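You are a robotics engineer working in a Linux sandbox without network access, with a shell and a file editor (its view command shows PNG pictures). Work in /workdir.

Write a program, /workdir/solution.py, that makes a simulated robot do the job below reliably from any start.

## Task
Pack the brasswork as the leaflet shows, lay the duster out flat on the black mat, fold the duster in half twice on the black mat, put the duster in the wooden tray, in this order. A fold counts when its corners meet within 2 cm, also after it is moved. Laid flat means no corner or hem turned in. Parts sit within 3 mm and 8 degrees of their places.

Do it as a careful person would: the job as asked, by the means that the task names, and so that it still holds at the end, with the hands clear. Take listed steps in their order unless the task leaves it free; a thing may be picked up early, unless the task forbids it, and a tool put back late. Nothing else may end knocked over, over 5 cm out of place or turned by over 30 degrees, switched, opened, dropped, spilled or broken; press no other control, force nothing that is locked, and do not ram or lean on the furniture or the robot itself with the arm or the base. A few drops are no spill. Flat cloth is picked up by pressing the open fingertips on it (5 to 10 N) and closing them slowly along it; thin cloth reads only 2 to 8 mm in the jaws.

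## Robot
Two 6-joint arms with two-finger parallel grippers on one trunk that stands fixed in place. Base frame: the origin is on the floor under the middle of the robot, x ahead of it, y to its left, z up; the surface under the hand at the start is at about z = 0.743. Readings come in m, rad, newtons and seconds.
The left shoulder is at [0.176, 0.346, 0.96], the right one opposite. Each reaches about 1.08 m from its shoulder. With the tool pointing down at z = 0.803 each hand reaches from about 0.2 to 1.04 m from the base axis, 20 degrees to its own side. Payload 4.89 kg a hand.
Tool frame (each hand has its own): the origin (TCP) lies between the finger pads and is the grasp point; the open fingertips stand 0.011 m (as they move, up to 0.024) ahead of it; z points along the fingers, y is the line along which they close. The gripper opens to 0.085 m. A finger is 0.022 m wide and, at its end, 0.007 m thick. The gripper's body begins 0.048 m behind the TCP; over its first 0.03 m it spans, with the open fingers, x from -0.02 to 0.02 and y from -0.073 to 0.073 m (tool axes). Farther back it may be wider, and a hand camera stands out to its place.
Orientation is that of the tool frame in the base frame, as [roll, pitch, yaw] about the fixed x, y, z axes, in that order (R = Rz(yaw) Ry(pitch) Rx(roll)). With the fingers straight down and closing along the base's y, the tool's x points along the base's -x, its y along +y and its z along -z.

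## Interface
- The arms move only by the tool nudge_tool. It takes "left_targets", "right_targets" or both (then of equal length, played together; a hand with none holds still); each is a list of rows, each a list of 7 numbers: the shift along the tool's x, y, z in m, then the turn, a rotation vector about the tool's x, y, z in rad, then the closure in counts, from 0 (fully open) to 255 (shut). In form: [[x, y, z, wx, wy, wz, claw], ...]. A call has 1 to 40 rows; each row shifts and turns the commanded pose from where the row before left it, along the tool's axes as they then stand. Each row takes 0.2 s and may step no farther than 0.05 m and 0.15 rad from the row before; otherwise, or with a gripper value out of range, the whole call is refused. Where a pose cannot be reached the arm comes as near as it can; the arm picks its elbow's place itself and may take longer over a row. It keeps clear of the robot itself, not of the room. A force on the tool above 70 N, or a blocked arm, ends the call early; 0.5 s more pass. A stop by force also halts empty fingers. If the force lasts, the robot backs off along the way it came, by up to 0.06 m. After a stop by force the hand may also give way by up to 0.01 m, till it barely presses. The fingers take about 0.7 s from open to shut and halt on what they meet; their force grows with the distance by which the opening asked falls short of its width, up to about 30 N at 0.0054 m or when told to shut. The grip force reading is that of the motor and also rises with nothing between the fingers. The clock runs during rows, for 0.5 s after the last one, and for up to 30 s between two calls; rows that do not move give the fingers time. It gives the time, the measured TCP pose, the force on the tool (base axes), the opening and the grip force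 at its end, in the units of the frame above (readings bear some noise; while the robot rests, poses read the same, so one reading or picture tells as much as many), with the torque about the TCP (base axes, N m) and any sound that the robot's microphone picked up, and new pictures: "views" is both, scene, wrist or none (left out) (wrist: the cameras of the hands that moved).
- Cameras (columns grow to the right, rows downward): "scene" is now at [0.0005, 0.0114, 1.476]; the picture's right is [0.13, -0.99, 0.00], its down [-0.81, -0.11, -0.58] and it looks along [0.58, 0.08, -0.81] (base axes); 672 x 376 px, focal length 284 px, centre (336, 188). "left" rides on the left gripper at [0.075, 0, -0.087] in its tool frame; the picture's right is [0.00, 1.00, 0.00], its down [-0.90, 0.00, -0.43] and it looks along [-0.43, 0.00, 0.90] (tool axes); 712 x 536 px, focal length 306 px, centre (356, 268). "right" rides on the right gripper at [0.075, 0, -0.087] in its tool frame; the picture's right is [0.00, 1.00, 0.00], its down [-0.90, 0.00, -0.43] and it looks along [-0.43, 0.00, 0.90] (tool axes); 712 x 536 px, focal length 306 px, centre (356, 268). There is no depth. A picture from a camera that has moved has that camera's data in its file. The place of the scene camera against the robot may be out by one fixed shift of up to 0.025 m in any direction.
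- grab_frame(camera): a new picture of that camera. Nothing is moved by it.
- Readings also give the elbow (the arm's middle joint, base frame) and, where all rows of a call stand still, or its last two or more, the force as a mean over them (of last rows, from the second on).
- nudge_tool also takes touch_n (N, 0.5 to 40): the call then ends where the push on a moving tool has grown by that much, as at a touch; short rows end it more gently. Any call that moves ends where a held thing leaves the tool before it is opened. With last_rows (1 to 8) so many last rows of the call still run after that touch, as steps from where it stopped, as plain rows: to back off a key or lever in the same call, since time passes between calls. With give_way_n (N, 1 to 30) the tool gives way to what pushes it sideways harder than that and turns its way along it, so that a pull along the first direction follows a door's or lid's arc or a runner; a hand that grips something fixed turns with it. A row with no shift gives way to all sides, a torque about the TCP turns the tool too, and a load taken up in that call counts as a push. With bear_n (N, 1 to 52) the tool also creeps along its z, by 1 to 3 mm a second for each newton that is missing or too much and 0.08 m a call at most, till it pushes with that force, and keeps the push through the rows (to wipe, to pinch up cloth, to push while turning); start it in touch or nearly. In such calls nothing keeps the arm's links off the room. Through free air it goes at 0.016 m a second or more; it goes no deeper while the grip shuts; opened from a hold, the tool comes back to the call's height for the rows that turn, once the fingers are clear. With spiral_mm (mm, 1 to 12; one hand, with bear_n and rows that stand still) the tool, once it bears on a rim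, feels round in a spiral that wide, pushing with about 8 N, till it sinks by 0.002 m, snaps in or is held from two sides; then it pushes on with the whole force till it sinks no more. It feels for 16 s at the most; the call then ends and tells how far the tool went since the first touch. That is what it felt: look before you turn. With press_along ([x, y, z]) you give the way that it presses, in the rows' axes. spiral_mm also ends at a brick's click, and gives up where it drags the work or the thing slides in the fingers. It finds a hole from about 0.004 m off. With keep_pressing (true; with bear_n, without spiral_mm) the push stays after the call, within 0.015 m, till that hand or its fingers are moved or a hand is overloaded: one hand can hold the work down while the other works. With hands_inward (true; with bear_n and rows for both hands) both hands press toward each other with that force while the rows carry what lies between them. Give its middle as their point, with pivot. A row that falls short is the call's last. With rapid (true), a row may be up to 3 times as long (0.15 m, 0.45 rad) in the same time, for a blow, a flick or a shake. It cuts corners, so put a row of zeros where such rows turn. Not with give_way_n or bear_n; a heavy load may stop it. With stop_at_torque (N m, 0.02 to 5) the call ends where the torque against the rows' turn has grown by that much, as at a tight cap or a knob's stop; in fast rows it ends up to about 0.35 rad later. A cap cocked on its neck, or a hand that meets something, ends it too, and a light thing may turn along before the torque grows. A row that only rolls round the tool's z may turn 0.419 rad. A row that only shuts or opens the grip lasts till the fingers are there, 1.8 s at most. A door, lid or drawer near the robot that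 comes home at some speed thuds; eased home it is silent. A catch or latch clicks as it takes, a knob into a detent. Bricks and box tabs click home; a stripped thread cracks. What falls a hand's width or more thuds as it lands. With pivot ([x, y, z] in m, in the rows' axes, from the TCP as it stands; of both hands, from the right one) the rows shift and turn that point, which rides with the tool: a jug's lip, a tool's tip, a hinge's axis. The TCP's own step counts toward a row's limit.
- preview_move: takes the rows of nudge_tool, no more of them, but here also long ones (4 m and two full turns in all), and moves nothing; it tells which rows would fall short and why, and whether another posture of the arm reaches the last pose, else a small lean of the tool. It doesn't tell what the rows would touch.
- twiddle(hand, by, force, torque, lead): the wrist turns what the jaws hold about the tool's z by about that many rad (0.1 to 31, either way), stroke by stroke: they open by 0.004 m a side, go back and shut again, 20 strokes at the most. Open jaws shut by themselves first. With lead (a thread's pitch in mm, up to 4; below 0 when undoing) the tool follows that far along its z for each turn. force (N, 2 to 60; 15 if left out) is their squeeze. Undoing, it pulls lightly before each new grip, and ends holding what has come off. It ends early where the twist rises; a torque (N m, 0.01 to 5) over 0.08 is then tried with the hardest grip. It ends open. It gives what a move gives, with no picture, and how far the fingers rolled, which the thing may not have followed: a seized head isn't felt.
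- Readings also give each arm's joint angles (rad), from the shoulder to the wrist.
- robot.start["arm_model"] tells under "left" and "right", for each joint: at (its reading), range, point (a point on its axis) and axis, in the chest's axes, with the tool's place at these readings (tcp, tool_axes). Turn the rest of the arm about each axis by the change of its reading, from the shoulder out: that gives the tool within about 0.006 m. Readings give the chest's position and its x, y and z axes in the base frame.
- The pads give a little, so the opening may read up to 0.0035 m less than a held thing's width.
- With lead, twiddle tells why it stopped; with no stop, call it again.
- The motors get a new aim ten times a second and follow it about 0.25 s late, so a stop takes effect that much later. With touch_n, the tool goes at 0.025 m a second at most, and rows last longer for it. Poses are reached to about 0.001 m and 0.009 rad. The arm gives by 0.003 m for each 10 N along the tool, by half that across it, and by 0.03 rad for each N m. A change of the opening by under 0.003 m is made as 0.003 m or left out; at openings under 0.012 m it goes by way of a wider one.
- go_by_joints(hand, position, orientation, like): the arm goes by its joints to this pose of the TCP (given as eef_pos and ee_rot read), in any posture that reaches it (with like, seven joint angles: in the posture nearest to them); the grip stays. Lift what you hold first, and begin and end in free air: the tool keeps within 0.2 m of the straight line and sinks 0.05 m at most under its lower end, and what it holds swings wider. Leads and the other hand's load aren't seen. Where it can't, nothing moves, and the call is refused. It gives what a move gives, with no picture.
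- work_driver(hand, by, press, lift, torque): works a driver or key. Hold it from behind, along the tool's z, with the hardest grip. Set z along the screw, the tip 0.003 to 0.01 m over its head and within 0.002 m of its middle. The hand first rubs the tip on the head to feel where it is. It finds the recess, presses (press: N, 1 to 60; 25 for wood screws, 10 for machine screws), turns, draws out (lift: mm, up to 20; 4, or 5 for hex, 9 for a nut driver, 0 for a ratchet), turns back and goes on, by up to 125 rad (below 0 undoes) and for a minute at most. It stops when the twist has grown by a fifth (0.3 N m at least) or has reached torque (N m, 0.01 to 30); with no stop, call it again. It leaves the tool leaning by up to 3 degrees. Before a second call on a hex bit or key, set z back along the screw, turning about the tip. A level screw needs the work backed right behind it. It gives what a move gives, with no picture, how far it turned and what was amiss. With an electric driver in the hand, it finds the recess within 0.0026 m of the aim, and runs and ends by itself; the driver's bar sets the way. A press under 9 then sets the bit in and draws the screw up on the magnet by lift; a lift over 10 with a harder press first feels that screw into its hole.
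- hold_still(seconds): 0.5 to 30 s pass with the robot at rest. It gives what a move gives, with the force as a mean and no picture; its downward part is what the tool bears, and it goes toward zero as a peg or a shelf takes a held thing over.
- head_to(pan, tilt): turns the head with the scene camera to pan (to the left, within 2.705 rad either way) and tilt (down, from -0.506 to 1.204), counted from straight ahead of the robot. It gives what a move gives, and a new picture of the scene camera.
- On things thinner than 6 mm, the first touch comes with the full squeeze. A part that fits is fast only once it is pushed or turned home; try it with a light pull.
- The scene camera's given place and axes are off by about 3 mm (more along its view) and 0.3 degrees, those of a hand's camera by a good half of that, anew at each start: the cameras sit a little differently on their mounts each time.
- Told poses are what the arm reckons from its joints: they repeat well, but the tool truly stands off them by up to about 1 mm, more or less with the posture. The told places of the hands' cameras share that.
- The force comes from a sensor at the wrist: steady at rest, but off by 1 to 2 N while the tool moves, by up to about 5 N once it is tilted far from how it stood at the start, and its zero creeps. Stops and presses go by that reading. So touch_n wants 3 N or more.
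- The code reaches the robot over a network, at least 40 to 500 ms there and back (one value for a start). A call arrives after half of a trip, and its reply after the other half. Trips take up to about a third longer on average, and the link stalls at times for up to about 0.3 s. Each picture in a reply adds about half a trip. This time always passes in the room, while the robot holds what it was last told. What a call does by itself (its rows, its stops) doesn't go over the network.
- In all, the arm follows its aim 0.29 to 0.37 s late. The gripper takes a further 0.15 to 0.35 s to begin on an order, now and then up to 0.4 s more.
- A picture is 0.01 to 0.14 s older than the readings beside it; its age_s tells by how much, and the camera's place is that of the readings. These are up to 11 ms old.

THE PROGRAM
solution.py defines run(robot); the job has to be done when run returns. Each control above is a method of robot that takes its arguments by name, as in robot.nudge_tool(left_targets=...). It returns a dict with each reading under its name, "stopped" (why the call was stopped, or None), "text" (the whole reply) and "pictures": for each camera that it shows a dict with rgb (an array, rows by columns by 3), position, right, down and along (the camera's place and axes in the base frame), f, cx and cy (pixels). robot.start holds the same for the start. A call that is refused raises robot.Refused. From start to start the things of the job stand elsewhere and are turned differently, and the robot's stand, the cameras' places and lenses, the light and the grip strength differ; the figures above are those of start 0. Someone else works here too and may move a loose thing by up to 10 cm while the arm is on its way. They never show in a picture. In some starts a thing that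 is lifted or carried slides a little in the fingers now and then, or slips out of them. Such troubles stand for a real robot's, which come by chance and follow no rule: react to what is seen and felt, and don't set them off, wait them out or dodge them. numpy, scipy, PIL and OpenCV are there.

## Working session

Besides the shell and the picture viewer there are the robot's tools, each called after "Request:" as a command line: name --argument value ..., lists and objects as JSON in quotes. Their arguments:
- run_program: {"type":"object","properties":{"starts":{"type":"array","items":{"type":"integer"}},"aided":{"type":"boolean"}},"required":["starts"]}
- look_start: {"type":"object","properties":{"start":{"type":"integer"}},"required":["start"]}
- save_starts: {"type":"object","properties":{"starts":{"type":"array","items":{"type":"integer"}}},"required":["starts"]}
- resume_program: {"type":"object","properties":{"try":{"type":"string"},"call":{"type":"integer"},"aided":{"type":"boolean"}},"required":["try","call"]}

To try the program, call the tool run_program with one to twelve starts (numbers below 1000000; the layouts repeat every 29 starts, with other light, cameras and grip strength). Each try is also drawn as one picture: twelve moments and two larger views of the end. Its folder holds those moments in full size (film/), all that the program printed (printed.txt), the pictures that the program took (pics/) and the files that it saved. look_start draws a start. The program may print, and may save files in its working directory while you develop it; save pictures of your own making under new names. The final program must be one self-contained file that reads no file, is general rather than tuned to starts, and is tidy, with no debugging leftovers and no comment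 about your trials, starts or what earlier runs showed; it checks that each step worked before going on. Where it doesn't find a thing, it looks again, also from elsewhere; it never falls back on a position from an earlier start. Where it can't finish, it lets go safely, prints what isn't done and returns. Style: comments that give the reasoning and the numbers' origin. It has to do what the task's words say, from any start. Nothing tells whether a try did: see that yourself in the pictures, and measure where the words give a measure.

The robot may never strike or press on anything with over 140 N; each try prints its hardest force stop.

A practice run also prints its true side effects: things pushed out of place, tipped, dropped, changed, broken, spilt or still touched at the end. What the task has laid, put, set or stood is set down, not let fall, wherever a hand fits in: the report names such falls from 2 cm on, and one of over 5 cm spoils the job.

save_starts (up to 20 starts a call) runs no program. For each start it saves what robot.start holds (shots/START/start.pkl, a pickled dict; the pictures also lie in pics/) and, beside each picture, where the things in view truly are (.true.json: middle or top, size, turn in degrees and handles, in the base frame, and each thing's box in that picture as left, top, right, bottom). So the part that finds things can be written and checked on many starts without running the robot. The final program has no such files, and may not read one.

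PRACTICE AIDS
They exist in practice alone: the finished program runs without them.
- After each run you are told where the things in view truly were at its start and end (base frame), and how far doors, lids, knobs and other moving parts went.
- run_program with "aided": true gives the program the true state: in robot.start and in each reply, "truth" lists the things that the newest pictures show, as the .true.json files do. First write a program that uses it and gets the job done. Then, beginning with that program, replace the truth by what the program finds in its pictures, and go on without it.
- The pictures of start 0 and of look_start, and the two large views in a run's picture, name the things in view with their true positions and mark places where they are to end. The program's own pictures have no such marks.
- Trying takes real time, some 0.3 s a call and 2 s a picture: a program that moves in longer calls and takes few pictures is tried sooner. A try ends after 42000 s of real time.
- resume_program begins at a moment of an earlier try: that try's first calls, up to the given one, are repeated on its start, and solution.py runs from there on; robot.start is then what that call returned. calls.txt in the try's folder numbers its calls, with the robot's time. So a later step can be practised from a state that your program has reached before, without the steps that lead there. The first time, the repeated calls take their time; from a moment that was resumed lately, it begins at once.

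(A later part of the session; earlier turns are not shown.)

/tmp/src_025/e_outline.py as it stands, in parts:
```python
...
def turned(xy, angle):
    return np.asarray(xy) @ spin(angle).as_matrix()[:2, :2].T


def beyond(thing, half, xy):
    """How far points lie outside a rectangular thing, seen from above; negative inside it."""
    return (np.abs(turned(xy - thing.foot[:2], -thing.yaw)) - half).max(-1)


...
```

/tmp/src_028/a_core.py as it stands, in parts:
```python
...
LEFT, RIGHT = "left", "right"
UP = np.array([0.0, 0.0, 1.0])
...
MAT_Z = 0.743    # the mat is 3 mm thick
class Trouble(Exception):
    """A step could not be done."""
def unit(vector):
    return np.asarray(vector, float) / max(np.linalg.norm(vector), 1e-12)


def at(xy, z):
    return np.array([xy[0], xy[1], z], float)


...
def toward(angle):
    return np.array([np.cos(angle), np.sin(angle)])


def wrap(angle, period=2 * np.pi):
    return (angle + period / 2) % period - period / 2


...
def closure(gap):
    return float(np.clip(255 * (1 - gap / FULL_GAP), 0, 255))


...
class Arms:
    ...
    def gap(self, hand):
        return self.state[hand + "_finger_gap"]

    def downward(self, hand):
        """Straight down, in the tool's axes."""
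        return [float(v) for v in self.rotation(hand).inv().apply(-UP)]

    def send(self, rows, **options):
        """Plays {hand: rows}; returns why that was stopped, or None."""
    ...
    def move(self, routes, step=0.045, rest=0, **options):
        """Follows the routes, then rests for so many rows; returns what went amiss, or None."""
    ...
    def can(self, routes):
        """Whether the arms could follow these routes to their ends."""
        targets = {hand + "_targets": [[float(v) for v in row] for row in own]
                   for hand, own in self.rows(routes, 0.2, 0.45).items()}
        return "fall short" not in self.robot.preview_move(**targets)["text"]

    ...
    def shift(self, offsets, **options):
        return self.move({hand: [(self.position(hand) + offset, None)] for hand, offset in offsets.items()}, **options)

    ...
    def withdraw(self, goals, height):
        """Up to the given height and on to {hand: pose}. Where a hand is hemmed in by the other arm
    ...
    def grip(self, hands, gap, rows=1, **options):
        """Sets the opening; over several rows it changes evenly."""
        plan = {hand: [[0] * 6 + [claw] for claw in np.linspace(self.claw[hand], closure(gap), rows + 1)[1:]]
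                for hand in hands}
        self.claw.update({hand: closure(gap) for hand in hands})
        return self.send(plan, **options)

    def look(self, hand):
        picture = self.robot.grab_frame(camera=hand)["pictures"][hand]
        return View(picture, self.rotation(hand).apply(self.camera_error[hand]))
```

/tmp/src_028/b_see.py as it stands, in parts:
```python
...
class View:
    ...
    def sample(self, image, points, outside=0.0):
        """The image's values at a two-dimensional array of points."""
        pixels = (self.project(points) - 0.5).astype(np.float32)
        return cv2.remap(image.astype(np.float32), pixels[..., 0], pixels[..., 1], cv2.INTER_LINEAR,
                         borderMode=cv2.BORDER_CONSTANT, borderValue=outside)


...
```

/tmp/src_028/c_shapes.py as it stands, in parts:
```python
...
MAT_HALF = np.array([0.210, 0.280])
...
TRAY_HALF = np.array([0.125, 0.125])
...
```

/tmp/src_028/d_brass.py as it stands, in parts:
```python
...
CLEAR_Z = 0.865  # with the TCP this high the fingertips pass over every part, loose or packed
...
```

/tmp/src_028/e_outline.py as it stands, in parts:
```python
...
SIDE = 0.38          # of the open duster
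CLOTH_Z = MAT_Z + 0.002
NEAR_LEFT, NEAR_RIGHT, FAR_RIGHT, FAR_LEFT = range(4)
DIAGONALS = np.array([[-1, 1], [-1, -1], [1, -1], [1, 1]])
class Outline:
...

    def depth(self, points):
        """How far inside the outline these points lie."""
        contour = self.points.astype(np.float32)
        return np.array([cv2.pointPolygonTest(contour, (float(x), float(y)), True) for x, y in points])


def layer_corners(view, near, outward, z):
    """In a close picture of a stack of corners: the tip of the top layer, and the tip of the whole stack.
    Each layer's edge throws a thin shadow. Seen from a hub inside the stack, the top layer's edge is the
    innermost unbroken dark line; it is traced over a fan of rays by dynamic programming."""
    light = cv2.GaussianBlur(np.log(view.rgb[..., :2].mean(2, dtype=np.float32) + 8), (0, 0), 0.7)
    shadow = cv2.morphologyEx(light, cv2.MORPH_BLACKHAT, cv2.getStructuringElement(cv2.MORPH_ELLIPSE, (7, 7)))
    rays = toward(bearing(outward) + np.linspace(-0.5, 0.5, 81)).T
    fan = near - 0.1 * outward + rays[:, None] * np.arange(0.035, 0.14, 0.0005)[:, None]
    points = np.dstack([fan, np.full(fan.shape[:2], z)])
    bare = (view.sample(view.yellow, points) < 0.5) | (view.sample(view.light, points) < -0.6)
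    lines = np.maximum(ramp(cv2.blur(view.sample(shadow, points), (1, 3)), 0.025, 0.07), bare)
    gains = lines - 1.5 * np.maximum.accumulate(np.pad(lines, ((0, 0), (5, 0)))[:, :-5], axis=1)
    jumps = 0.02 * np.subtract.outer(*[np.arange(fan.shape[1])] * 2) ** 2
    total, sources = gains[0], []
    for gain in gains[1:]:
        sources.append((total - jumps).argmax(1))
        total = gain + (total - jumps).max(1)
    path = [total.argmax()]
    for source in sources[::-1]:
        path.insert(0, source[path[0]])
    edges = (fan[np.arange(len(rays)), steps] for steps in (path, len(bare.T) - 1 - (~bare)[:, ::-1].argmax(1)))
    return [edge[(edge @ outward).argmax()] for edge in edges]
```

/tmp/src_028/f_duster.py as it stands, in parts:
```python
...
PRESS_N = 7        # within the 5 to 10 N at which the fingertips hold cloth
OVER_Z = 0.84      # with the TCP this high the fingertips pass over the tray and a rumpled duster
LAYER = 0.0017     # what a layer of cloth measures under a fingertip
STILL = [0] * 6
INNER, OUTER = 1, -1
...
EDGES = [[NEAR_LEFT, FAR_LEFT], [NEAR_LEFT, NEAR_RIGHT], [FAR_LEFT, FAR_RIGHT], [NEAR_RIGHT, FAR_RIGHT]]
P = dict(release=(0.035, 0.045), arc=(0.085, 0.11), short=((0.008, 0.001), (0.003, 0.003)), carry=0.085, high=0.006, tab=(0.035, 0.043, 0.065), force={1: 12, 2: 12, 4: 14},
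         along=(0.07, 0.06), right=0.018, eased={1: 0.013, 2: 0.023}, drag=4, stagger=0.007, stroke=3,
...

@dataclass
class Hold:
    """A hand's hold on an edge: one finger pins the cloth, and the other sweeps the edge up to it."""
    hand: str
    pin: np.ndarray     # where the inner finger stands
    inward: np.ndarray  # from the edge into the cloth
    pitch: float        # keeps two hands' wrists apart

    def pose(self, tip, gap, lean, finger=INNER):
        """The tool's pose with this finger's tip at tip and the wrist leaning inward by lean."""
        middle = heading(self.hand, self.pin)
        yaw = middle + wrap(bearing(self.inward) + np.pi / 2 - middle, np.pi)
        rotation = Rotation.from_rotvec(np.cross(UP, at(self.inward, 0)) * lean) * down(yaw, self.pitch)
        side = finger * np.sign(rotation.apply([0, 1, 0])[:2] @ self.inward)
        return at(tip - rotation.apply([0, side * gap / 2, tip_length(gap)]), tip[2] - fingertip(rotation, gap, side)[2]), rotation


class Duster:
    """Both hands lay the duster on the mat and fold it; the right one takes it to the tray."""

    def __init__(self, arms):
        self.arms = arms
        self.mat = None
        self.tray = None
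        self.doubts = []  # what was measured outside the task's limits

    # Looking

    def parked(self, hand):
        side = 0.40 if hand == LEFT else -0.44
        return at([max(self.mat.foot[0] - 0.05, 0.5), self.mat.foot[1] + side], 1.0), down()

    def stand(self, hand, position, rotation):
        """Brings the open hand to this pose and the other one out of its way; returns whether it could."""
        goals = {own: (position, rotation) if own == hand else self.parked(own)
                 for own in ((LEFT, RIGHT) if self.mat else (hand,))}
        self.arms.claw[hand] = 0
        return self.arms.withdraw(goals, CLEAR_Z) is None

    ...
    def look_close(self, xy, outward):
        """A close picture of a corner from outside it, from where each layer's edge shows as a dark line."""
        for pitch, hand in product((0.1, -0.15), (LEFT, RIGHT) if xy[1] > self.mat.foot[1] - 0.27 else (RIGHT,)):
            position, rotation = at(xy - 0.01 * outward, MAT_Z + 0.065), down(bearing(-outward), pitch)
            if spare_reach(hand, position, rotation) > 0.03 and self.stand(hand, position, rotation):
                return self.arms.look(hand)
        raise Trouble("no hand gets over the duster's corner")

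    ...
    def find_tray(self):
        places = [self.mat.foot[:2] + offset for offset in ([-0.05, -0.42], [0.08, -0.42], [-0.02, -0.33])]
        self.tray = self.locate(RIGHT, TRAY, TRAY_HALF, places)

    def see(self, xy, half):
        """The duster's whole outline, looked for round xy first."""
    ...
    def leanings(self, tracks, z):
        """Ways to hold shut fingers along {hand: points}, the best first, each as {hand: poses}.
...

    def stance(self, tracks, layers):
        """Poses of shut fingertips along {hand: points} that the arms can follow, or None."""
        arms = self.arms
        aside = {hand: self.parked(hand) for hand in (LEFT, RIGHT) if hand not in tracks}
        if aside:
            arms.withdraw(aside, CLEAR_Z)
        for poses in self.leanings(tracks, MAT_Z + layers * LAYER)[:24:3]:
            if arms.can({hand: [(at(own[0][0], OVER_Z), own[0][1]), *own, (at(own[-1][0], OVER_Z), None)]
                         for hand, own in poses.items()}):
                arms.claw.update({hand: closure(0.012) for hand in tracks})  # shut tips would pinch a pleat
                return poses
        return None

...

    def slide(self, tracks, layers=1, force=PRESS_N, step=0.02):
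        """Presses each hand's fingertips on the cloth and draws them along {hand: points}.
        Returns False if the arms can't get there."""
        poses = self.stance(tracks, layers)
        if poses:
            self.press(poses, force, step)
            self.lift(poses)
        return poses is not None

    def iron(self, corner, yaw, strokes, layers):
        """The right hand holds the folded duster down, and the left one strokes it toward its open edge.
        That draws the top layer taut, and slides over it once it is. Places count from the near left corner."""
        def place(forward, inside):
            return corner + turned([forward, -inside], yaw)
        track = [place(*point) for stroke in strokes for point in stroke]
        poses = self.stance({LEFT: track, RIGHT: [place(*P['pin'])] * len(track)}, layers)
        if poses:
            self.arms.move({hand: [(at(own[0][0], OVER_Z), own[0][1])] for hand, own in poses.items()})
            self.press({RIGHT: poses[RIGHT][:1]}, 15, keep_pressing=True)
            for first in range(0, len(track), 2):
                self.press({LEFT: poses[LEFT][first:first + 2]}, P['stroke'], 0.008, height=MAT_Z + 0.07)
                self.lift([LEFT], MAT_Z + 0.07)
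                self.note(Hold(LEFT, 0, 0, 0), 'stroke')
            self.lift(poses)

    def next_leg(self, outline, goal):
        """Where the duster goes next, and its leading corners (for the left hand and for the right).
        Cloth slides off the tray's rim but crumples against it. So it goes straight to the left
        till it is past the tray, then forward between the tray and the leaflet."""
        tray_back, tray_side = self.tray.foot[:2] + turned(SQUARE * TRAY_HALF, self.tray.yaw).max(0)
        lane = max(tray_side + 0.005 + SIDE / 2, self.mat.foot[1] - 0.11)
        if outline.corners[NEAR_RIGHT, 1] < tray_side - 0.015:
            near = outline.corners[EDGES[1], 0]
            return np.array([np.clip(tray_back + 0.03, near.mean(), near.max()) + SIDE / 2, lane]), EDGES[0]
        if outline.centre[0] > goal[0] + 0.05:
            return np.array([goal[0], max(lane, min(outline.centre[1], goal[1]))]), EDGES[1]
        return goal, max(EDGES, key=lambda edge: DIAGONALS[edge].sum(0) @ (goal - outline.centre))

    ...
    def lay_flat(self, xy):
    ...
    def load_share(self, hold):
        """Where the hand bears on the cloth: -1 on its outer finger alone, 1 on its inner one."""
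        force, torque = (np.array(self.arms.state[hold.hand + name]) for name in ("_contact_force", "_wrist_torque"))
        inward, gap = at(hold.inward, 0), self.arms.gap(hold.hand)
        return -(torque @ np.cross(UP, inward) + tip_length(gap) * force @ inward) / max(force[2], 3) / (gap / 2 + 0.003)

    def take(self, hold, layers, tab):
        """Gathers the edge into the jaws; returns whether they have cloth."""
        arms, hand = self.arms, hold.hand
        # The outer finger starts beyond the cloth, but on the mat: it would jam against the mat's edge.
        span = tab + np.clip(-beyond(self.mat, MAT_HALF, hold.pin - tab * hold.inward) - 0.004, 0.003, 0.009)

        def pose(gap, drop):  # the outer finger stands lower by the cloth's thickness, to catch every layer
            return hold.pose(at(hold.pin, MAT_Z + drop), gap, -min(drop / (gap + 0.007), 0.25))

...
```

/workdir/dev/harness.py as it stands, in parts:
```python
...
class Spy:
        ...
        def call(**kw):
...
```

```bash
cd /workdir; grep -H "STOP" runs/02[3-8]*/log.txt | grep -v "limit\|touch\|push" | sed 's/runs.//; s/.log.txt//' | cut -c1-270 | tail -40; grep -h "STOP" runs/02[3-8]*/log.txt | sed 's/.*STOP: //; s/[0-9.]\+/N/g' | sort | uniq -c
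```

```text
027_start180:  #287 nudge_tool  L[3] [0.3644 0.2405 0.8389] F[-0.2, 1.6, -2.7] gap 0.0119 R[3] [0.4333 0.1296 0.8321] F[0.7, 0.3, -0.5] gap 0.0116 t=579.6 STOP: stopped in row 3 (right hand): the held thing left the tool; the commanded pose is now the measured one
027_start181:  #34 nudge_tool {'bear_n': 8, 'spiral_mm': 5, 'press_along': [0.001999998666666933, 0.001592649731182057, 0.9999967317307429]} L[3] [0.6982 0.5031 0.7971] F[-0.8, -0.3, 1.7] gap 0.0320 t=74.2 STOP: stopped in row 3 (left hand): it sank and bears again, or 
027_start181:  #355 nudge_tool  L[3] [0.4587 0.191  0.8375] F[-0.5, -0.5, -1.0] gap 0.0115 R[3] [0.5196 0.081  0.8278] F[1.2, -0.6, -1.0] gap 0.0112 t=654.3 STOP: stopped in row 3 (right hand): the held thing left the tool; the commanded pose is now the measured one
027_start182:  #34 nudge_tool {'bear_n': 8, 'spiral_mm': 5, 'press_along': [0.0059999640000648, 0.0005926428873674652, 0.9999818244380276]} L[3] [0.6483 0.4557 0.7964] F[-0.5, 0.1, 0.5] gap 0.0319 t=69.7 STOP: stopped in row 3 (left hand): it sank and bears again, or is
027_start182:  #53 nudge_tool {'bear_n': 8, 'spiral_mm': 5, 'press_along': [-0.0019999986666669333, 0.003592638676016657, 0.9999915464406072]} L[3] [0.6464 0.3337 0.797 ] F[-0.5, -0.2, 0.3] gap 0.0319 t=103.2 STOP: stopped in row 3 (left hand): it sank and bears again, 
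027_start182:  #200 nudge_tool  L[1] [0.746  0.0729 0.7686] F[0.9, 0.3, 0.3] gap 0.0125 t=357.0 STOP: stopped in row 1 (left hand): the held thing left the tool; the commanded pose is now the measured one
027_start182:  #325 nudge_tool  L[3] [0.4071 0.1338 0.8376] F[-0.1, -0.1, 0.1] gap 0.0122 R[3] [0.4735 0.0231 0.8295] F[-0.6, -0.4, 0.4] gap 0.0118 t=579.5 STOP: stopped in row 3 (right hand): the held thing left the tool; the commanded pose is now the measured one
027_start183:  #52 nudge_tool {'bear_n': 8, 'spiral_mm': 5, 'press_along': [-0.0019999986666669333, -0.0055926132503008995, 0.9999823611856192]} L[3] [0.5477 0.4353 0.7967] F[0.3, 0.4, 2.1] gap 0.0321 t=105.7 STOP: stopped in row 3 (left hand): it sank and bears again, 
027_start183:  #275 nudge_tool  L[1] [0.6421 0.1757 0.7683] F[0.9, -0.2, 1.1] gap 0.0132 t=480.2 STOP: stopped in row 1 (left hand): the held thing left the tool; the commanded pose is now the measured one
027_start183:  #367 nudge_tool  L[2] [0.3082 0.2384 0.8112] F[2.6, -0.7, -0.8] gap 0.0120 t=655.2 STOP: stopped in row 2 (left hand): the held thing left the tool; the commanded pose is now the measured one
027_start184:  #213 nudge_tool  R[1] [ 0.445  -0.1961  0.7701] F[1.0, -1.9, -0.5] gap 0.0166 t=394.9 STOP: stopped in row 1 (right hand): the held thing left the tool; the commanded pose is now the measured one
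027_start184:  #258 nudge_tool  L[3] [0.4123 0.1415 0.8371] F[-0.7, -0.2, -1.6] gap 0.0115 R[3] [0.4768 0.0309 0.8288] F[0.1, -0.8, -1.1] gap 0.0115 t=472.9 STOP: stopped in row 3 (right hand): the held thing left the tool; the commanded pose is now the measured one
027_start186:  #34 nudge_tool {'bear_n': 8, 'spiral_mm': 5, 'press_along': [0.0019999986666669333, 0.001592649731182057, 0.9999967317307427]} L[3] [0.6478 0.555  0.7963] F[-0.7, 1.5, 1.3] gap 0.0321 t=65.5 STOP: stopped in row 3 (left hand): it sank and bears again, or 
027_start186:  #56 nudge_tool {'bear_n': 8, 'spiral_mm': 5, 'press_along': [0.29456472257134575, 0.0034332456669894425, 0.9556253643769905]} L[3] [0.644  0.4336 0.7984] F[-1.0, 1.3, 1.0] gap 0.0321 t=101.6 STOP: stopped in row 3 (left hand): it sank and bears again, or 
027_start187:  #53 nudge_tool {'bear_n': 8, 'spiral_mm': 5, 'press_along': [-0.0019999986666669337, -0.00759256545414004, 0.9999691760025196]} L[3] [0.6978 0.3854 0.797 ] F[-0.3, 0.2, 1.8] gap 0.0320 t=112.1 STOP: stopped in row 3 (left hand): it sank and bears again, o
027_start187:  #193 nudge_tool  L[1] [0.7921 0.1249 0.7673] F[0.7, 0.5, 1.5] gap 0.0120 t=357.1 STOP: stopped in row 1 (left hand): the held thing left the tool; the commanded pose is now the measured one
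027_start197:  #25 nudge_tool  L[4] [0.5167 0.6216 0.8653] F[0.4, 0.2, -0.4] gap 0.0211 t=54.9 STOP: stopped in row 4 (left hand): the held thing left the tool; the commanded pose is now the measured one
027_start198:  #25 nudge_tool  L[4] [0.5022 0.6125 0.8669] F[0.0, -0.1, -0.7] gap 0.0211 t=54.6 STOP: stopped in row 4 (left hand): the held thing left the tool; the commanded pose is now the measured one
027_start198:  #72 nudge_tool {'bear_n': 8, 'spiral_mm': 5, 'press_along': [0.004999979166692708, 0.005592554527886239, 0.9999718613752016]} L[3] [0.7476 0.3834 0.7963] F[-0.3, 0.3, 1.1] gap 0.0319 t=147.8 STOP: stopped in row 3 (left hand): it sank and bears again, or 
027_start198:  #153 nudge_tool {'bear_n': 8, 'spiral_mm': 5, 'press_along': [-0.0019999986666669333, -0.0065925926485167425, 0.9999762685821623]} L[3] [0.6901 0.4442 0.8121] F[0.2, -0.1, 0.7] gap 0.0175 t=273.3 STOP: stopped in row 3 (left hand): it sank and bears again
027_start198:  #207 nudge_tool  L[1] [0.8425 0.1235 0.7669] F[0.2, 0.1, 1.1] gap 0.0113 t=368.4 STOP: stopped in row 1 (left hand): the held thing left the tool; the commanded pose is now the measured one
027_start198:  #285 nudge_tool  L[2] [0.5574 0.1868 0.8094] F[0.9, 0.0, -1.6] gap 0.0120 t=519.9 STOP: stopped in row 2 (left hand): the held thing left the tool; the commanded pose is now the measured one
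027_start198:  #291 nudge_tool  L[2] [0.5065 0.1841 0.8093] F[1.4, 0.4, -1.3] gap 0.0120 t=529.0 STOP: stopped in row 2 (left hand): the held thing left the tool; the commanded pose is now the measured one
028_start203:  #196 nudge_tool  L[3] [ 0.3697 -0.2694  0.8373] F[-1.9, -0.3, 0.6] gap 0.0120 R[3] [ 0.4524 -0.3681  0.8309] F[3.8, -0.7, -0.7] gap 0.0115 t=357.6 STOP: stopped in row 3 (right hand): the held thing left the tool; the commanded pose is now the measured on
028_start206:  #139 nudge_tool  L[3] [0.4607 0.1388 0.8374] F[0.7, -0.2, 0.4] gap 0.0116 R[3] [0.5221 0.0286 0.8263] F[0.8, -1.0, -1.6] gap 0.0116 t=234.4 STOP: stopped in row 3 (right hand): the held thing left the tool; the commanded pose is now the measured one
028_start206:  #206 nudge_tool  L[3] [ 0.4872 -0.363   0.8372] F[0.8, -1.0, -2.3] gap 0.0120 R[3] [ 0.5593 -0.4682  0.8303] F[-1.4, 1.1, 1.5] gap 0.0116 t=336.1 STOP: stopped in row 3 (right hand): the held thing left the tool; the commanded pose is now the measured one
028_start214:  #51 nudge_tool {'bear_n': 12, 'press_along': [0.0, -0.01759174611184034, 0.9998452532610917]} R[4] [ 0.8067 -0.1145  0.7669] F[0.2, 0.2, 1.6] gap 0.0265 t=105.3 STOP: stopped in row 4 (right hand): the held thing left the tool; the commanded pose is now t
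028_start214:  #54 nudge_tool  R[8] [ 0.797  -0.114   0.7675] F[0.1, -1.2, 1.6] gap 0.0024 t=112.3 STOP: stopped in row 8 (right hand): the held thing left the tool; the commanded pose is now the measured one
028_start214:  #138 nudge_tool  L[3] [0.4592 0.1925 0.8397] F[-1.3, 0.4, -1.2] gap 0.0119 R[3] [0.4973 0.0622 0.8304] F[0.4, -1.3, -0.6] gap 0.0132 t=270.7 STOP: stopped in row 3 (right hand): the held thing left the tool; the commanded pose is now the measured one
028_start217:  #134 nudge_tool  L[2] [0.3579 0.2386 0.8119] F[-0.6, 0.2, -0.4] gap 0.0115 t=246.2 STOP: stopped in row 2 (left hand): the held thing left the tool; the commanded pose is now the measured one
028_start217:  #151 nudge_tool  L[3] [0.3577 0.2379 0.8379] F[0.3, 0.8, -0.7] gap 0.0115 R[3] [0.4202 0.1297 0.829 ] F[1.8, -1.0, 1.1] gap 0.0125 t=274.6 STOP: stopped in row 3 (right hand): the held thing left the tool; the commanded pose is now the measured one
028_start218:  #65 nudge_tool {'bear_n': 12, 'press_along': [-0.0019999986666669363, -0.03558506788051888, 0.9993646496395958]} R[3] [ 0.7569 -0.0636  0.7673] F[-2.4, 0.1, 2.7] gap 0.0137 t=119.9 STOP: stopped in row 3 (right hand): the held thing left the tool; the com
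028_start218:  #73 nudge_tool  L[1] [0.7459 0.1764 0.7677] F[0.1, 0.2, -0.2] gap 0.0120 t=141.0 STOP: stopped in row 1 (left hand): the held thing left the tool; the commanded pose is now the measured one
028_start218:  #230 nudge_tool  L[3] [ 0.4228 -0.2884  0.8382] F[-1.3, -0.5, -0.6] gap 0.0116 R[3] [ 0.5325 -0.3873  0.8301] F[-1.0, 0.5, -0.5] gap 0.0120 t=425.9 STOP: stopped in row 3 (right hand): the held thing left the tool; the commanded pose is now the measured o
028_start220:  #195 nudge_tool  L[3] [ 0.424  -0.2692  0.8377] F[1.5, -0.2, -0.7] gap 0.0124 R[3] [ 0.5122 -0.3612  0.8308] F[-1.2, 2.1, 1.3] gap 0.0120 t=330.1 STOP: stopped in row 3 (right hand): the held thing left the tool; the commanded pose is now the measured one
028_start224:  #52 nudge_tool  R[1] [ 0.6975 -0.1143  0.7679] F[0.4, 0.1, 0.6] gap 0.0119 t=101.0 STOP: stopped in row 1 (right hand): the held thing left the tool; the commanded pose is now the measured one
028_start224:  #149 nudge_tool  L[2] [0.3645 0.188  0.8122] F[1.4, 1.7, -1.2] gap 0.0115 t=287.3 STOP: stopped in row 2 (left hand): the held thing left the tool; the commanded pose is now the measured one
028_start224:  #216 nudge_tool  L[3] [ 0.3849 -0.3331  0.8398] F[0.8, 0.9, -0.4] gap 0.0119 R[3] [ 0.5068 -0.4165  0.8351] F[0.0, 0.1, -0.4] gap 0.0115 t=402.2 STOP: stopped in row 3 (right hand): the held thing left the tool; the commanded pose is now the measured one
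028_start229:  #132 nudge_tool {'bear_n': 12, 'press_along': [-0.25708055189215506, -0.006371028207502015, 0.9663689770674575]} L[4] [ 0.4669 -0.1214  0.7681] F[-0.5, 0.8, 1.3] gap 0.0360 t=288.8 STOP: stopped in row 4 (left hand): the held thing left the tool; the comm
028_start231:  #60 nudge_tool  L[8] [0.7423 0.1247 0.7684] F[-0.5, 0.0, 1.1] gap 0.0084 t=115.7 STOP: stopped in row 3 (left hand): the held thing left the tool; the commanded pose is now the measured one
     24 stopped in row N (left hand): it sank and bears again, or is held from two sides; the commanded pose is now th
    191 stopped in row N (left hand): the force on the tool changed by as much as was asked; the commanded pose now li
      5 stopped in row N (left hand): the force on the tool passed its limit at N N (the readings are from after the
      6 stopped in row N (left hand): the force on the tool passed its limit at N N (the readings are from after the 
     41 stopped in row N (left hand): the held thing left the tool; the commanded pose is now the measured one
      2 stopped in row N (right hand): the force on the tool passed its limit at N N (the readings are from after th
      9 stopped in row N (right hand): the force on the tool passed its limit at N N (the readings are from after the
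     32 stopped in row N (right hand): the held thing left the tool; the commanded pose is now the measured one
```

```bash
cd /workdir; python - <<'E'
import re
p='src/f_duster.py'; s=open(p).read()
def sub(a,b,new):
    global s
    i=s.index(a); j=s.index(b,i) if b else len(s)
    s=s[:i]+new+s[j:]
sub("P = dict(release","@dataclass\nclass Hold",'''

@dataclass
class Gather:
    """How an edge of the duster is taken."""
    layers: int
    tab: float    # from the edge to the finger that pins the cloth
    force: float  # shared by the two fingertips
    eased: float  # the opening from which the push is eased


# The tab is the pad's length, and more for the bulge of a fold. More layers jam at a wider opening;
# the thick edge is round and can't get under a finger.
SINGLE, DOUBLE, THICK = Gather(1, 0.035, 12, 0.013), Gather(2, 0.043, 12, 0.023), Gather(4, 0.065, 14, 0.0)


@dataclass
class Fold:
    """How the hands carry two corners over to two others. Pairs are for the right hand and the left."""
    gather: Gather
    corners: tuple  # (from, to)
    along: tuple    # how far from its corner a hand takes the edge
    short: tuple    # it stops this far short, since the edge springs forward when it is let go
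    pitch: tuple    # keeps the wrists apart where the hands are close
    arc: float      # the way's height: about half the length that is carried, so that the rest lies still
    gap: float      # the opening that lets the edge out
    stagger: float  # the top layer is laid this far to the left


# The stagger bares the lower layer's edge, so that a finger catches both for the second fold. It also
# makes up for the longer way that the outer layer then takes round that fold.
HALF = Fold(SINGLE, ((FAR_RIGHT, NEAR_RIGHT), (FAR_LEFT, NEAR_LEFT)), along=(0.07, 0.07), short=(0.008, 0.001),
            pitch=(0.0, 0.0), arc=0.085, gap=0.035, stagger=0.007)
QUARTER = Fold(DOUBLE, ((NEAR_RIGHT, NEAR_LEFT), (FAR_RIGHT, FAR_LEFT)), along=(0.06, 0.025), short=(0.003, 0.003),
               pitch=(0.32, -0.26), arc=0.11, gap=0.045, stagger=0.0)


''')
sub("    def iron(","    def next_leg(","")
# slide: fold press/stance together again
sub("    def stance(","    def next_leg(",'''    def slide(self, tracks, layers=1, force=PRESS_N, step=0.02):
        """Presses each hand's fingertips on the cloth and draws them along {hand: points}.
        Returns False if the arms can't get there."""
        arms = self.arms
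        aside = {hand: self.parked(hand) for hand in (LEFT, RIGHT) if hand not in tracks}
        if aside:
            arms.withdraw(aside, CLEAR_Z)
        for poses in self.leanings(tracks, MAT_Z + layers * LAYER)[:24:3]:
            if arms.can({hand: [(at(own[0][0], OVER_Z), own[0][1]), *own, (at(own[-1][0], OVER_Z), None)]
                         for hand, own in poses.items()}):
                break
        else:
            return False
        arms.claw.update({hand: closure(0.012) for hand in poses})  # shut tips would pinch a pleat
        over = {hand: [(at(own[0][0], OVER_Z), own[0][1]), (own[0][0] + 0.008 * UP, None)]
                for hand, own in poses.items()}
        # The last millimetres slowly: the arm's mass makes a hard knock of a quick touch.
        if not (arms.move(over) or arms.move({hand: own[:1] for hand, own in poses.items()}, step=0.002)):
            bear = dict(bear_n=force, press_along=arms.downward(next(iter(poses))))
            arms.send({hand: [STILL + [arms.claw[hand]]] * 3 for hand in poses}, **bear)
            arms.move({hand: [(at(position, arms.position(hand)[2]), None) for position, _ in own[1:]]
                       for hand, own in poses.items()}, step=step, **bear)
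        self.lift(poses)
        return True

    def lift(self, hands):
        self.arms.move({hand: [(at(self.arms.position(hand), OVER_Z), None)] for hand in hands}, step=0.03)

''')
sub("    def take(self, hold, layers, tab):",None,'''    def take(self, hold, gather):
        """Gathers the edge into the jaws; returns whether they have cloth."""
        arms, hand, eased = self.arms, hold.hand, gather.eased
        # The outer finger starts beyond the cloth, but on the mat: it would jam against the mat's edge.
        room = -beyond(self.mat, MAT_HALF, hold.pin - gather.tab * hold.inward)
        span = gather.tab + np.clip(room - 0.004, 0.003, 0.009)

        def pose(gap, drop):  # the outer finger stands lower by the cloth's thickness, to catch every layer
            return hold.pose(at(hold.pin, MAT_Z + drop), gap, -min(drop / (gap + 0.007), 0.25))

        def bear(gaps, drop):
            steps = [(arms.position(hand), arms.rotation(hand))] + [pose(gap, drop) for gap in gaps]
            rows = [[*r0.inv().apply((p1 - p0) * [1, 1, 0]), *(r0.inv() * r1).as_rotvec().clip(-0.08, 0.08),
                     closure(gap)] for (p0, r0), (p1, r1), gap in zip(steps, steps[1:], gaps)]
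            arms.claw[hand] = closure(gaps[-1])
            stopped = arms.send({hand: rows}, bear_n=gather.force, press_along=arms.downward(hand))
            return "force" not in (stopped or "") and arms.gap(hand) < gaps[-1] + 0.014  # else a finger has jammed
        drop = gather.layers * LAYER
        position, rotation = pose(span, drop)
        arms.claw[hand] = closure(span)
        way_in = [(at(position, OVER_Z), rotation), (position + 0.02 * UP, None), (position + 0.002 * UP, None)]
        if arms.move({hand: way_in}) or not bear([span] * 7, drop):
            return False
        for change in (0.001, 0.001, 0.0007, 0.0005):
            share = self.load_share(hold)
            if abs(share) < 0.4:
                break
            drop += change * np.sign(share)
            bear([span] * 3, drop)
        # In short calls: the tips swing forward as they shut, and the push is set anew with each call.
        gaps = np.linspace(span, eased, int(np.ceil((span - eased) / (0.0045 if eased else 0.0053))) + 1)[1:]
        if not all(bear(part, drop) for part in np.array_split(gaps, int(np.ceil(len(gaps) / (6 if eased else 7))))):
            return False
        if eased:
            # For the last stretch the pads would jam the cloth on the mat. The arm gives 0.3 mm a newton,
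            # so this takes two thirds of the push off.
            arms.shift({hand: 0.0002 * gather.force * UP})
            way = arms.rotation(hand).inv().apply(at(hold.inward, 0) * (eased - 0.006) / 2 + 0.0004 * UP)
            arms.claw[hand] = closure(0.0)
            arms.send({hand: [[*way / 8, 0, 0, 0, closure(gap)] for gap in np.linspace(eased, 0.0, 9)[1:]]})
        arms.grip([hand], 0.0, rows=2)
        return self.holding([hold])

    def holding(self, holds):
        return all(0.0008 < self.arms.gap(hold.hand) < 0.015 for hold in holds)

    def let_go(self, hand):
        self.arms.grip([hand], 0.035, rows=2)
        self.lift([hand])

    def release(self, holds, tips, gap):
        """Opens away from the outer finger, which now trails: the gathered edge springs out forward."""
        self.arms.claw.update({hold.hand: closure(gap) for hold in holds})
        self.arms.move({hold.hand: [hold.pose(tip, gap, 0.0, OUTER)] for hold, tip in zip(holds, tips)},
                       step=0.006, rest=2)

    def unroll(self, holds, tips, way):
        """The trailing finger sweeps out what has stayed curled, and presses it flat."""
        arms = self.arms
        arms.move({hold.hand: [hold.pose(at(tip + along * hold.inward, MAT_Z + 0.007), arms.gap(hold.hand), -0.1, OUTER)
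                               for along in (0, way)] for hold, tip in zip(holds, tips)}, step=0.008)
        arms.send({hold.hand: [STILL + [arms.claw[hold.hand]]] * 7 for hold in holds}, bear_n=PRESS_N)

    def put_back(self, holds):
        """Lays a held edge down at its pin; it springs nearly flat as the outer finger opens."""
        arms, level = self.arms, MAT_Z + 0.009
        arms.move({hold.hand: [hold.pose(at(hold.pin, level), min(arms.gap(hold.hand), 0.04), 0.0)] for hold in holds},
                  step=0.015)
        arms.claw.update({hold.hand: closure(0.045) for hold in holds})
        arms.move({hold.hand: [hold.pose(at(hold.pin, level), 0.045, 0.0)] for hold in holds}, step=0.006, rest=2)
        self.lift([hold.hand for hold in holds])

    def left_behind(self, hold, corner, along):
        """Whether cloth still lies within 45 mm of where this corner's edge was: a layer was missed."""
        view = self.arms.look(hold.hand)
        deep, aside = np.meshgrid(np.arange(0, 0.045, 0.002), np.arange(0, 0.12, 0.002))
        points = corner + deep[..., None] * hold.inward + aside[..., None] * along
        return view.sample(view.yellow, np.dstack([points, np.full(deep.shape, CLOTH_Z)])).sum() > 20

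    # Folding

    def fold(self, outline, fold):
        """Makes this fold; returns False, with the edge back in its place, if the hands lost or missed it."""
        arms, tab, layers = self.arms, fold.gather.tab, fold.gather.layers
        (a, a2), (b, b2) = (outline.corners[list(pair)] for pair in fold.corners)
        inward = unit(a2 + b2 - a - b)
        holds, ends = [], []
        for k, (hand, corner, other, target, other_target) in enumerate([(RIGHT, a, b, a2, b2), (LEFT, b, a, b2, a2)]):
            edge = outline.edge(corner + fold.along[k] * unit(other - corner), -inward)
            holds.append(Hold(hand, edge + tab * inward, inward, fold.pitch[k]))
            ends.append(target + fold.along[k] * unit(other_target - target) - inward * (tab + fold.short[k])
                        + fold.stagger * unit(b2 - a2))
        if fold is QUARTER:
            arms.withdraw({LEFT: self.parked(LEFT)}, CLEAR_Z)
        for count, hold in enumerate(holds):
            if not self.take(hold, fold.gather):
                self.put_back(holds[:count + 1])
                return False
        low = 0.006 + 0.004 * layers  # the fingertips end just clear of the layers under them

        def pose(hold, end, share):
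            height = share * low + 0.005 * (share < 1) + fold.arc * np.sin(np.pi * share)
            return hold.pose(at(hold.pin + share * (end - hold.pin), MAT_Z + height), 0.0, -0.25 * (1 - share))

        def carry(eighths):
            arms.move({hold.hand: [pose(hold, end, k / 8) for k in eighths] for hold, end in zip(holds, ends)},
                      step=0.018)
        for stage in ([1, 2], [3, 4, 5], [6, 7, 8]):
            carry(stage)
            missed = fold is QUARTER and stage[0] == 1 and self.left_behind(holds[0], a, unit(b - a))
            if missed or not self.holding(holds):
                carry(range(stage[-1] - 1, 0, -1))
                self.put_back(holds)
                return False
        self.release(holds, [at(end, MAT_Z + low) for end in ends], fold.gap)
        if fold is HALF:  # on the second fold it would push the top layers out of line
            self.unroll(holds, ends, tab + 0.002)
        self.lift([RIGHT, LEFT])
        return True

    def corners(self, near, outward, layers):
        """The top layer's tip and the whole stack's tip at this corner of the folded duster."""
        return layer_corners(self.look_close(near, outward), near, outward, MAT_Z + layers * LAYER)

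    def drag(self, spot, way, layers):
        """Draws the top layer this way with a touch so light that the lowest one stays on the mat."""
        hands = (LEFT, RIGHT) if spot[1] > self.mat.foot[1] - 0.05 else (RIGHT, LEFT)
        return any(self.slide({hand: [spot, spot + way]}, layers, force=4, step=0.005) for hand in hands)

    def judge(self, when, *corners):
        apart = max(np.linalg.norm(one - other) for one, other in product(corners, corners))
        if apart > 0.02:
            self.doubts.append(f"{when} the duster's corners are {100 * apart:.1f} cm apart")

    def see_folded(self, xy, width, half):
        """The outline of the folded duster, which has to be half as deep as the open one and this wide."""
        outline = self.see(xy, half)
        size = np.ptp(turned(outline.points, -outline.yaw), axis=0)
        if np.abs(size - [SIDE / 2, width]).max() > 0.06:
            raise Trouble("the duster's fold has not held")
        return outline

    def fold_in_half(self, flat):
        """Folds the far edge onto the near one; returns the outline."""
        for _ in range(3):
            if self.fold(flat, HALF):
                break
            flat = self.lay_flat(flat.centre)
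        else:
            raise Trouble("the fingers got no hold of the duster's far edge")
        forward, left = toward(flat.yaw), toward(flat.yaw + np.pi / 2)
        # The stagger turns the top layer, which brings its right corner toward the robot.
        for index, expected in ((NEAR_LEFT, 0.001), (NEAR_RIGHT, -0.005)):
            under, outward = flat.corners[index], unit(flat.corners[index] - flat.centre)
            for trims_left in (2, 1, 0):
                top, _ = self.corners(under, outward, 2)
                short = (top - under) @ forward - expected
                lacking = max(HALF.stagger - (top - under) @ left, 0) * (index == NEAR_RIGHT)
                if max(abs(short), lacking) < 0.007 or not trims_left:
                    break
                # Cloth can only be pulled: out by the corner, back from near the fold. A quarter of the way is slack.
                self.drag(top - 0.04 * outward + (0.09 if short < -0.007 else 0) * forward,
                          1.3 * (lacking * left - short * forward), 2)
            self.judge("after the first fold", top, under)
        return self.see_folded(flat.centre - SIDE / 4 * forward, SIDE, 0.17)

    def fold_in_quarters(self, half):
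        """Folds the right edge onto the left one; returns the outline."""
        for _ in range(3):
            if self.fold(half, QUARTER):
                break
            half = self.see_folded(half.centre, SIDE, 0.17)
        else:
            raise Trouble("the fingers got no hold of both layers of the duster")
        forward, left = toward(half.yaw), toward(half.yaw + np.pi / 2)
        under, outward = half.corners[NEAR_LEFT], unit(left - forward)
        top, stack = self.corners(under, outward, 4)
        for trim in range(3):
            # The second layer lies inside the fold and so stands out. It follows the top one for about
            # 0.6 of the way, and is to end no more than 7 mm past the lowest.
            way = under + 0.004 * forward - top
            way -= left * np.clip(0.6 * way @ left + (stack - under) @ left - 0.007, 0, max(way @ left, 0))
            if np.abs([way @ forward, way @ left]).max() < 0.007:
                if trim:
                    break
                way += left * max(0.005 - way @ left, 0)  # one stroke in any case: it lays the curled hem flat
            self.drag(top - 0.04 * outward - (0.09 if way @ left < -0.005 else 0) * left, way, 4)
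            top, stack = self.corners(under, outward, 4)
        self.judge("after the second fold", top, stack, under)
        return self.see_folded(under + SIDE / 4 * (forward - left), SIDE / 2, 0.14)

    # To the tray

    def put_in_tray(self, outline):
        for _ in range(3):
            self.find_tray()
            self.stow(outline)
            outline = self.see(self.tray.foot[:2], 0.14)
            if beyond(self.tray, TRAY_HALF, outline.centre) < -0.04:
                break
        else:
            raise Trouble("the duster is not in the tray")
        for slides_left in (2, 1, 0):
            if beyond(self.tray, TRAY_HALF, outline.points).max() < 0.0:
                break
            if not slides_left:
                raise Trouble("the duster hangs over the tray's rim")
            way = self.tray.foot[:2] - outline.centre  # on the smooth wood it slides as a whole
            self.slide({RIGHT: [outline.centre + way / 2, outline.centre + 1.5 * way]}, 5, step=0.01)
            outline = self.see(self.tray.foot[:2], 0.14)
        outward = turned(unit(DIAGONALS[NEAR_LEFT]), outline.yaw)
        self.judge("in the tray", *self.corners(outline.corners[NEAR_LEFT], outward, 5))

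    def stow(self, outline):
        """Draws the folded duster by its thick edge over the rim and lays it in the middle of the tray."""
        arms = self.arms
        middle = outline.corners[[NEAR_RIGHT, FAR_RIGHT]].mean(0)
        inward = unit(outline.centre - middle)
        here = Hold(RIGHT, outline.edge(middle, -inward) + THICK.tab * inward, inward, 0.0)
        # Lifted, the tab reaches about 15 mm less far than it did flat.
        inward = toward(np.pi / 2 + wrap(self.tray.yaw, np.pi / 2))
        there = Hold(RIGHT, self.tray.foot[:2] - inward * (SIDE / 4 - THICK.tab + 0.015), inward, 0.0)
        arms.withdraw({LEFT: self.parked(LEFT)}, CLEAR_Z)
        if self.take(here, THICK):
            # The jaws have more of the top layer than of the lowest, and would draw it out of line.
            # So the wrist leans over the duster before it lifts: round the sharper bend the top layer stays
            # slack. Only when the duster lies still in the tray does the wrist come upright again.
            # Stages of (hold, how far inward of its pin, height, lean); 87 mm leaves a bight over the rim.
            for stage in ([(here, 0.004, 0.008, 0.0), (here, 0.012, 0.016, 0.6)], [(here, -0.085, 0.087, 0.7)],
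                          [(there, 0.07, 0.087, 0.7), (there, 0.0, 0.022, 0.7)], [(there, 0.012, 0.017, 0.0)]):
                arms.move({RIGHT: [hold.pose(at(hold.pin + along * hold.inward, MAT_Z + height), 0.0, lean)
                                   for hold, along, height, lean in stage]}, step=0.018)
                if not self.holding([here]):
                    break
        self.let_go(RIGHT)
''')
open(p,'w').write(s)
p='src/e_outline.py'; s=open(p).read()
sub("\n    def depth(","\n\ndef layer_corners","")
open(p,'w').write(s)
E
grep -n "depth(" src/*.py; awk 'length>120{print FILENAME":"FNR": "length}' src/*.py; cat dev/mock.py
```

```text
src/a_core.py:219: 122
src/b_see.py:41: 123
src/c_shapes.py:114: 126
src/c_shapes.py:160: 127
src/c_shapes.py:237: 129
src/c_shapes.py:260: 127
src/c_shapes.py:298: 138
src/c_shapes.py:314: 125
src/d_brass.py:150: 121
src/d_brass.py:206: 123
src/d_brass.py:214: 129
src/d_brass.py:228: 125
src/d_brass.py:292: 125
src/d_brass.py:365: 129
src/f_duster.py:63: 131
src/f_duster.py:118: 131
src/f_duster.py:229: 123
src/f_duster.py:314: 121
src/g_run.py:41: 129
"""Kinematic stand-in with flat-shaded pictures: catches plain errors before a real try."""
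import sys,os,pickle,json,glob,numpy as np,cv2
sys.path.insert(0,'/workdir'); os.makedirs('/tmp/mock',exist_ok=True); os.chdir('/tmp/mock')
import solution as S
from scipy.spatial.transform import Rotation as R
n=int(sys.argv[1]); st=pickle.load(open(f'/workdir/shots/{n}/start.pkl','rb')); T={}
for f in sorted(glob.glob(f'/workdir/shots/{n}/pics/*.true.json')):
    d=json.load(open(f)); d=d if isinstance(d,list) else d.get('things',d)
    for t in d: T[t['name']]=t
m=np.array(T['black mat']['top']); tr=np.array((T.get('wooden tray') or {'centre':T['brass tray']['top']})['centre'])
KINDS={k.name:k for k in (S.LAMP,S.VALVE,S.CUP,S.WHISTLE)}
PARTS=[S.Thing(k,np.r_[m[:2]+o,.74],S.spin(y)) for k,o,y in ((S.LAMP,[-.15,.47],1.),(S.LAMP,[0,.55],2.5),(S.VALVE,[-.16,.38],0),(S.CUP,[-.07,.36],0),(S.CUP,[-.1,.6],0),(S.WHISTLE,[-.08,.45],0))]
HELD=[]; B=S.Thing(S.BLOCK,np.r_[m[:2]+[.035,.395],.74],S.spin(0))
def brass(s,p,r,rows):
    gap=0.085*(1-rows[-1][6]/255)
    if HELD:
        part,f,q=HELD; part.foot=p+r.apply(f); part.rotation=r*q; part.sunk=0
        if gap>part.kind.width:
            HELD.clear(); g=S.BLOCK_TOP if S.beyond(B,S.BLOCK_HALF,part.middle[:2])<0 else S.MAT_Z if abs(part.middle[1]-m[1])<.28 else .74
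            if part.axis[2]>0.97:
                part.rotation=S.spin(part.yaw); part.foot[2]=g
                for i in range(6):
                    if np.linalg.norm((S.seat(B,i).foot-part.foot)[:2])<0.003: part.foot=S.seat(B,i).foot; part.sunk=.016
            else: n=S.lying(part.kind,part.middle,g,S.bearing(part.axis)); part.foot,part.rotation=n.foot,n.rotation
            while any(o is not part and not o.sunk and np.linalg.norm((o.middle-part.middle)[:2])<0.05 for o in PARTS) and g<.75: part.foot=part.foot+[0,0.01,0]
            print('mock release',part.kind.name,part.foot,part.axis)
    else:
        for part in PARTS:
            if np.linalg.norm(part.middle-p)<0.04 and gap<part.kind.width: HELD.extend([part,r.inv().apply(part.foot-p),r.inv()*part.rotation]); break
class Robot:
    class Refused(Exception): pass
    def __init__(s):
        s.start=dict(st,truth=list(T.values())); s.s={k:v for k,v in s.start.items() if k!='pictures'}; s.cloth=np.array(T['duster']['own_corners'])[:,:2]; s.stage=0; s.s['text']=''
    def nudge_tool(s,**k):
        for h in('left','right'):
            rows=k.get(h+'_targets')
            if rows is None: continue
            assert 1<=len(rows)<=40
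            p=np.array(s.s[h+'_eef_pos']); r=R.from_euler('xyz',s.s[h+'_ee_rot'])
            for w in rows:
                assert np.linalg.norm(w[:3])<=0.05 and np.linalg.norm(w[3:6])<=0.15 and 0<=w[6]<=255,w
                p=p+r.apply(w[:3]); r=r*R.from_rotvec(w[3:6])
                if S.spare_reach(h,p,r)<0: print('REACH',h,p)
            if h=='left': brass(s,p,r,rows)
            s.s.update({h+'_eef_pos':p.tolist(),h+'_ee_rot':r.as_euler('xyz').tolist(),h+'_finger_gap':max(0.085*(1-w[6]/255),HELD[0].kind.width-.001 if HELD and h=='left' else 0.003),h+'_mean force':[0,0,0]})
        s.s['time']+=0.2*len(rows or k.get('left_targets'))+0.8; s.s['stopped']=None
        return dict(s.s,pictures={})
    def preview_move(s,**k): return dict(text='ok')
    def head_to(s,**k): return {}
    def grab_frame(s,camera):
        p=np.array(s.s[camera+'_eef_pos']); r=R.from_euler('xyz',s.s[camera+'_ee_rot'])
        pic=dict(position=p+r.apply([.075,0,-.087]),right=r.apply([0,1,0]),down=r.apply([-.903,0,-.43]),along=r.apply([-.43,0,.903]),f=306.,cx=356,cy=268,rgb=np.full((536,712,3),(82,115,92),np.uint8))
        v=S.View(pic); im=pic['rgb']
        def poly(xy,z,c): cv2.fillConvexPoly(im,np.round(v.project(np.c_[xy,np.full(len(xy),z)])*16-8).astype(np.int32),c,cv2.LINE_AA,4)
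        poly(m[:2]+S.SQUARE*S.MAT_HALF,.743,(88,88,92)); poly(tr[:2]+S.SQUARE*.125,.755,(120,85,75))
        b=S.Thing(S.BLOCK,np.r_[m[:2]+[.035,.395],.74],S.spin(0)); l=S.paint(v,[b],np.zeros((536,712),np.uint8)); im[l==S.WOOD]=(130,95,85); im[l==S.HOLE]=(20,30,70)
        l=S.paint(v,sorted(PARTS,key=lambda t:-np.linalg.norm(t.middle-v.eye)),np.zeros((536,712),np.uint8)); im[l==S.BRASS]=(190,160,60); im[l==S.COPPER]=(220,150,105); im[l==S.GREY]=(110,110,110)
        poly(s.cloth,.745,(230,190,40)); return dict(pictures={camera:pic},truth=list(dict(T,duster=dict(T['duster'],own_corners=np.c_[s.cloth,np.full(4,.744)].tolist())).values()))
rb=Robot(); c=m[:2]+[0,-.045]
def after(name,f):
    g=getattr(S.Duster,name)
    def w(*a,**k): r=g(*a,**k); f(); return r
    setattr(S.Duster,name,w)
def setc(x): rb.cloth=x
def tow(self,o,*g,_t=S.Duster.tow):
    r=_t(self,o,*g); setc(r+S.DIAGONALS*.19); return r
S.Duster.tow=tow
def fo(): rb.stage+=1; setc(c+[-.095,0]+S.DIAGONALS*[.09,.19] if rb.stage==1 else c+[-.095,.095]+S.DIAGONALS*.09)
_lb=S.Duster.left_behind; S.Duster.left_behind=lambda *a: _lb(*a) and False
after('fold',fo); after('stow',lambda:setc(tr[:2]+S.DIAGONALS*.09))
S.run(rb); os.system("grep -E 'REACH|Error|Trouble|line|DONE' log.txt | tail -8 | cut -c1-200; grep -o 't=[0-9.]*' log.txt | tail -1")
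```

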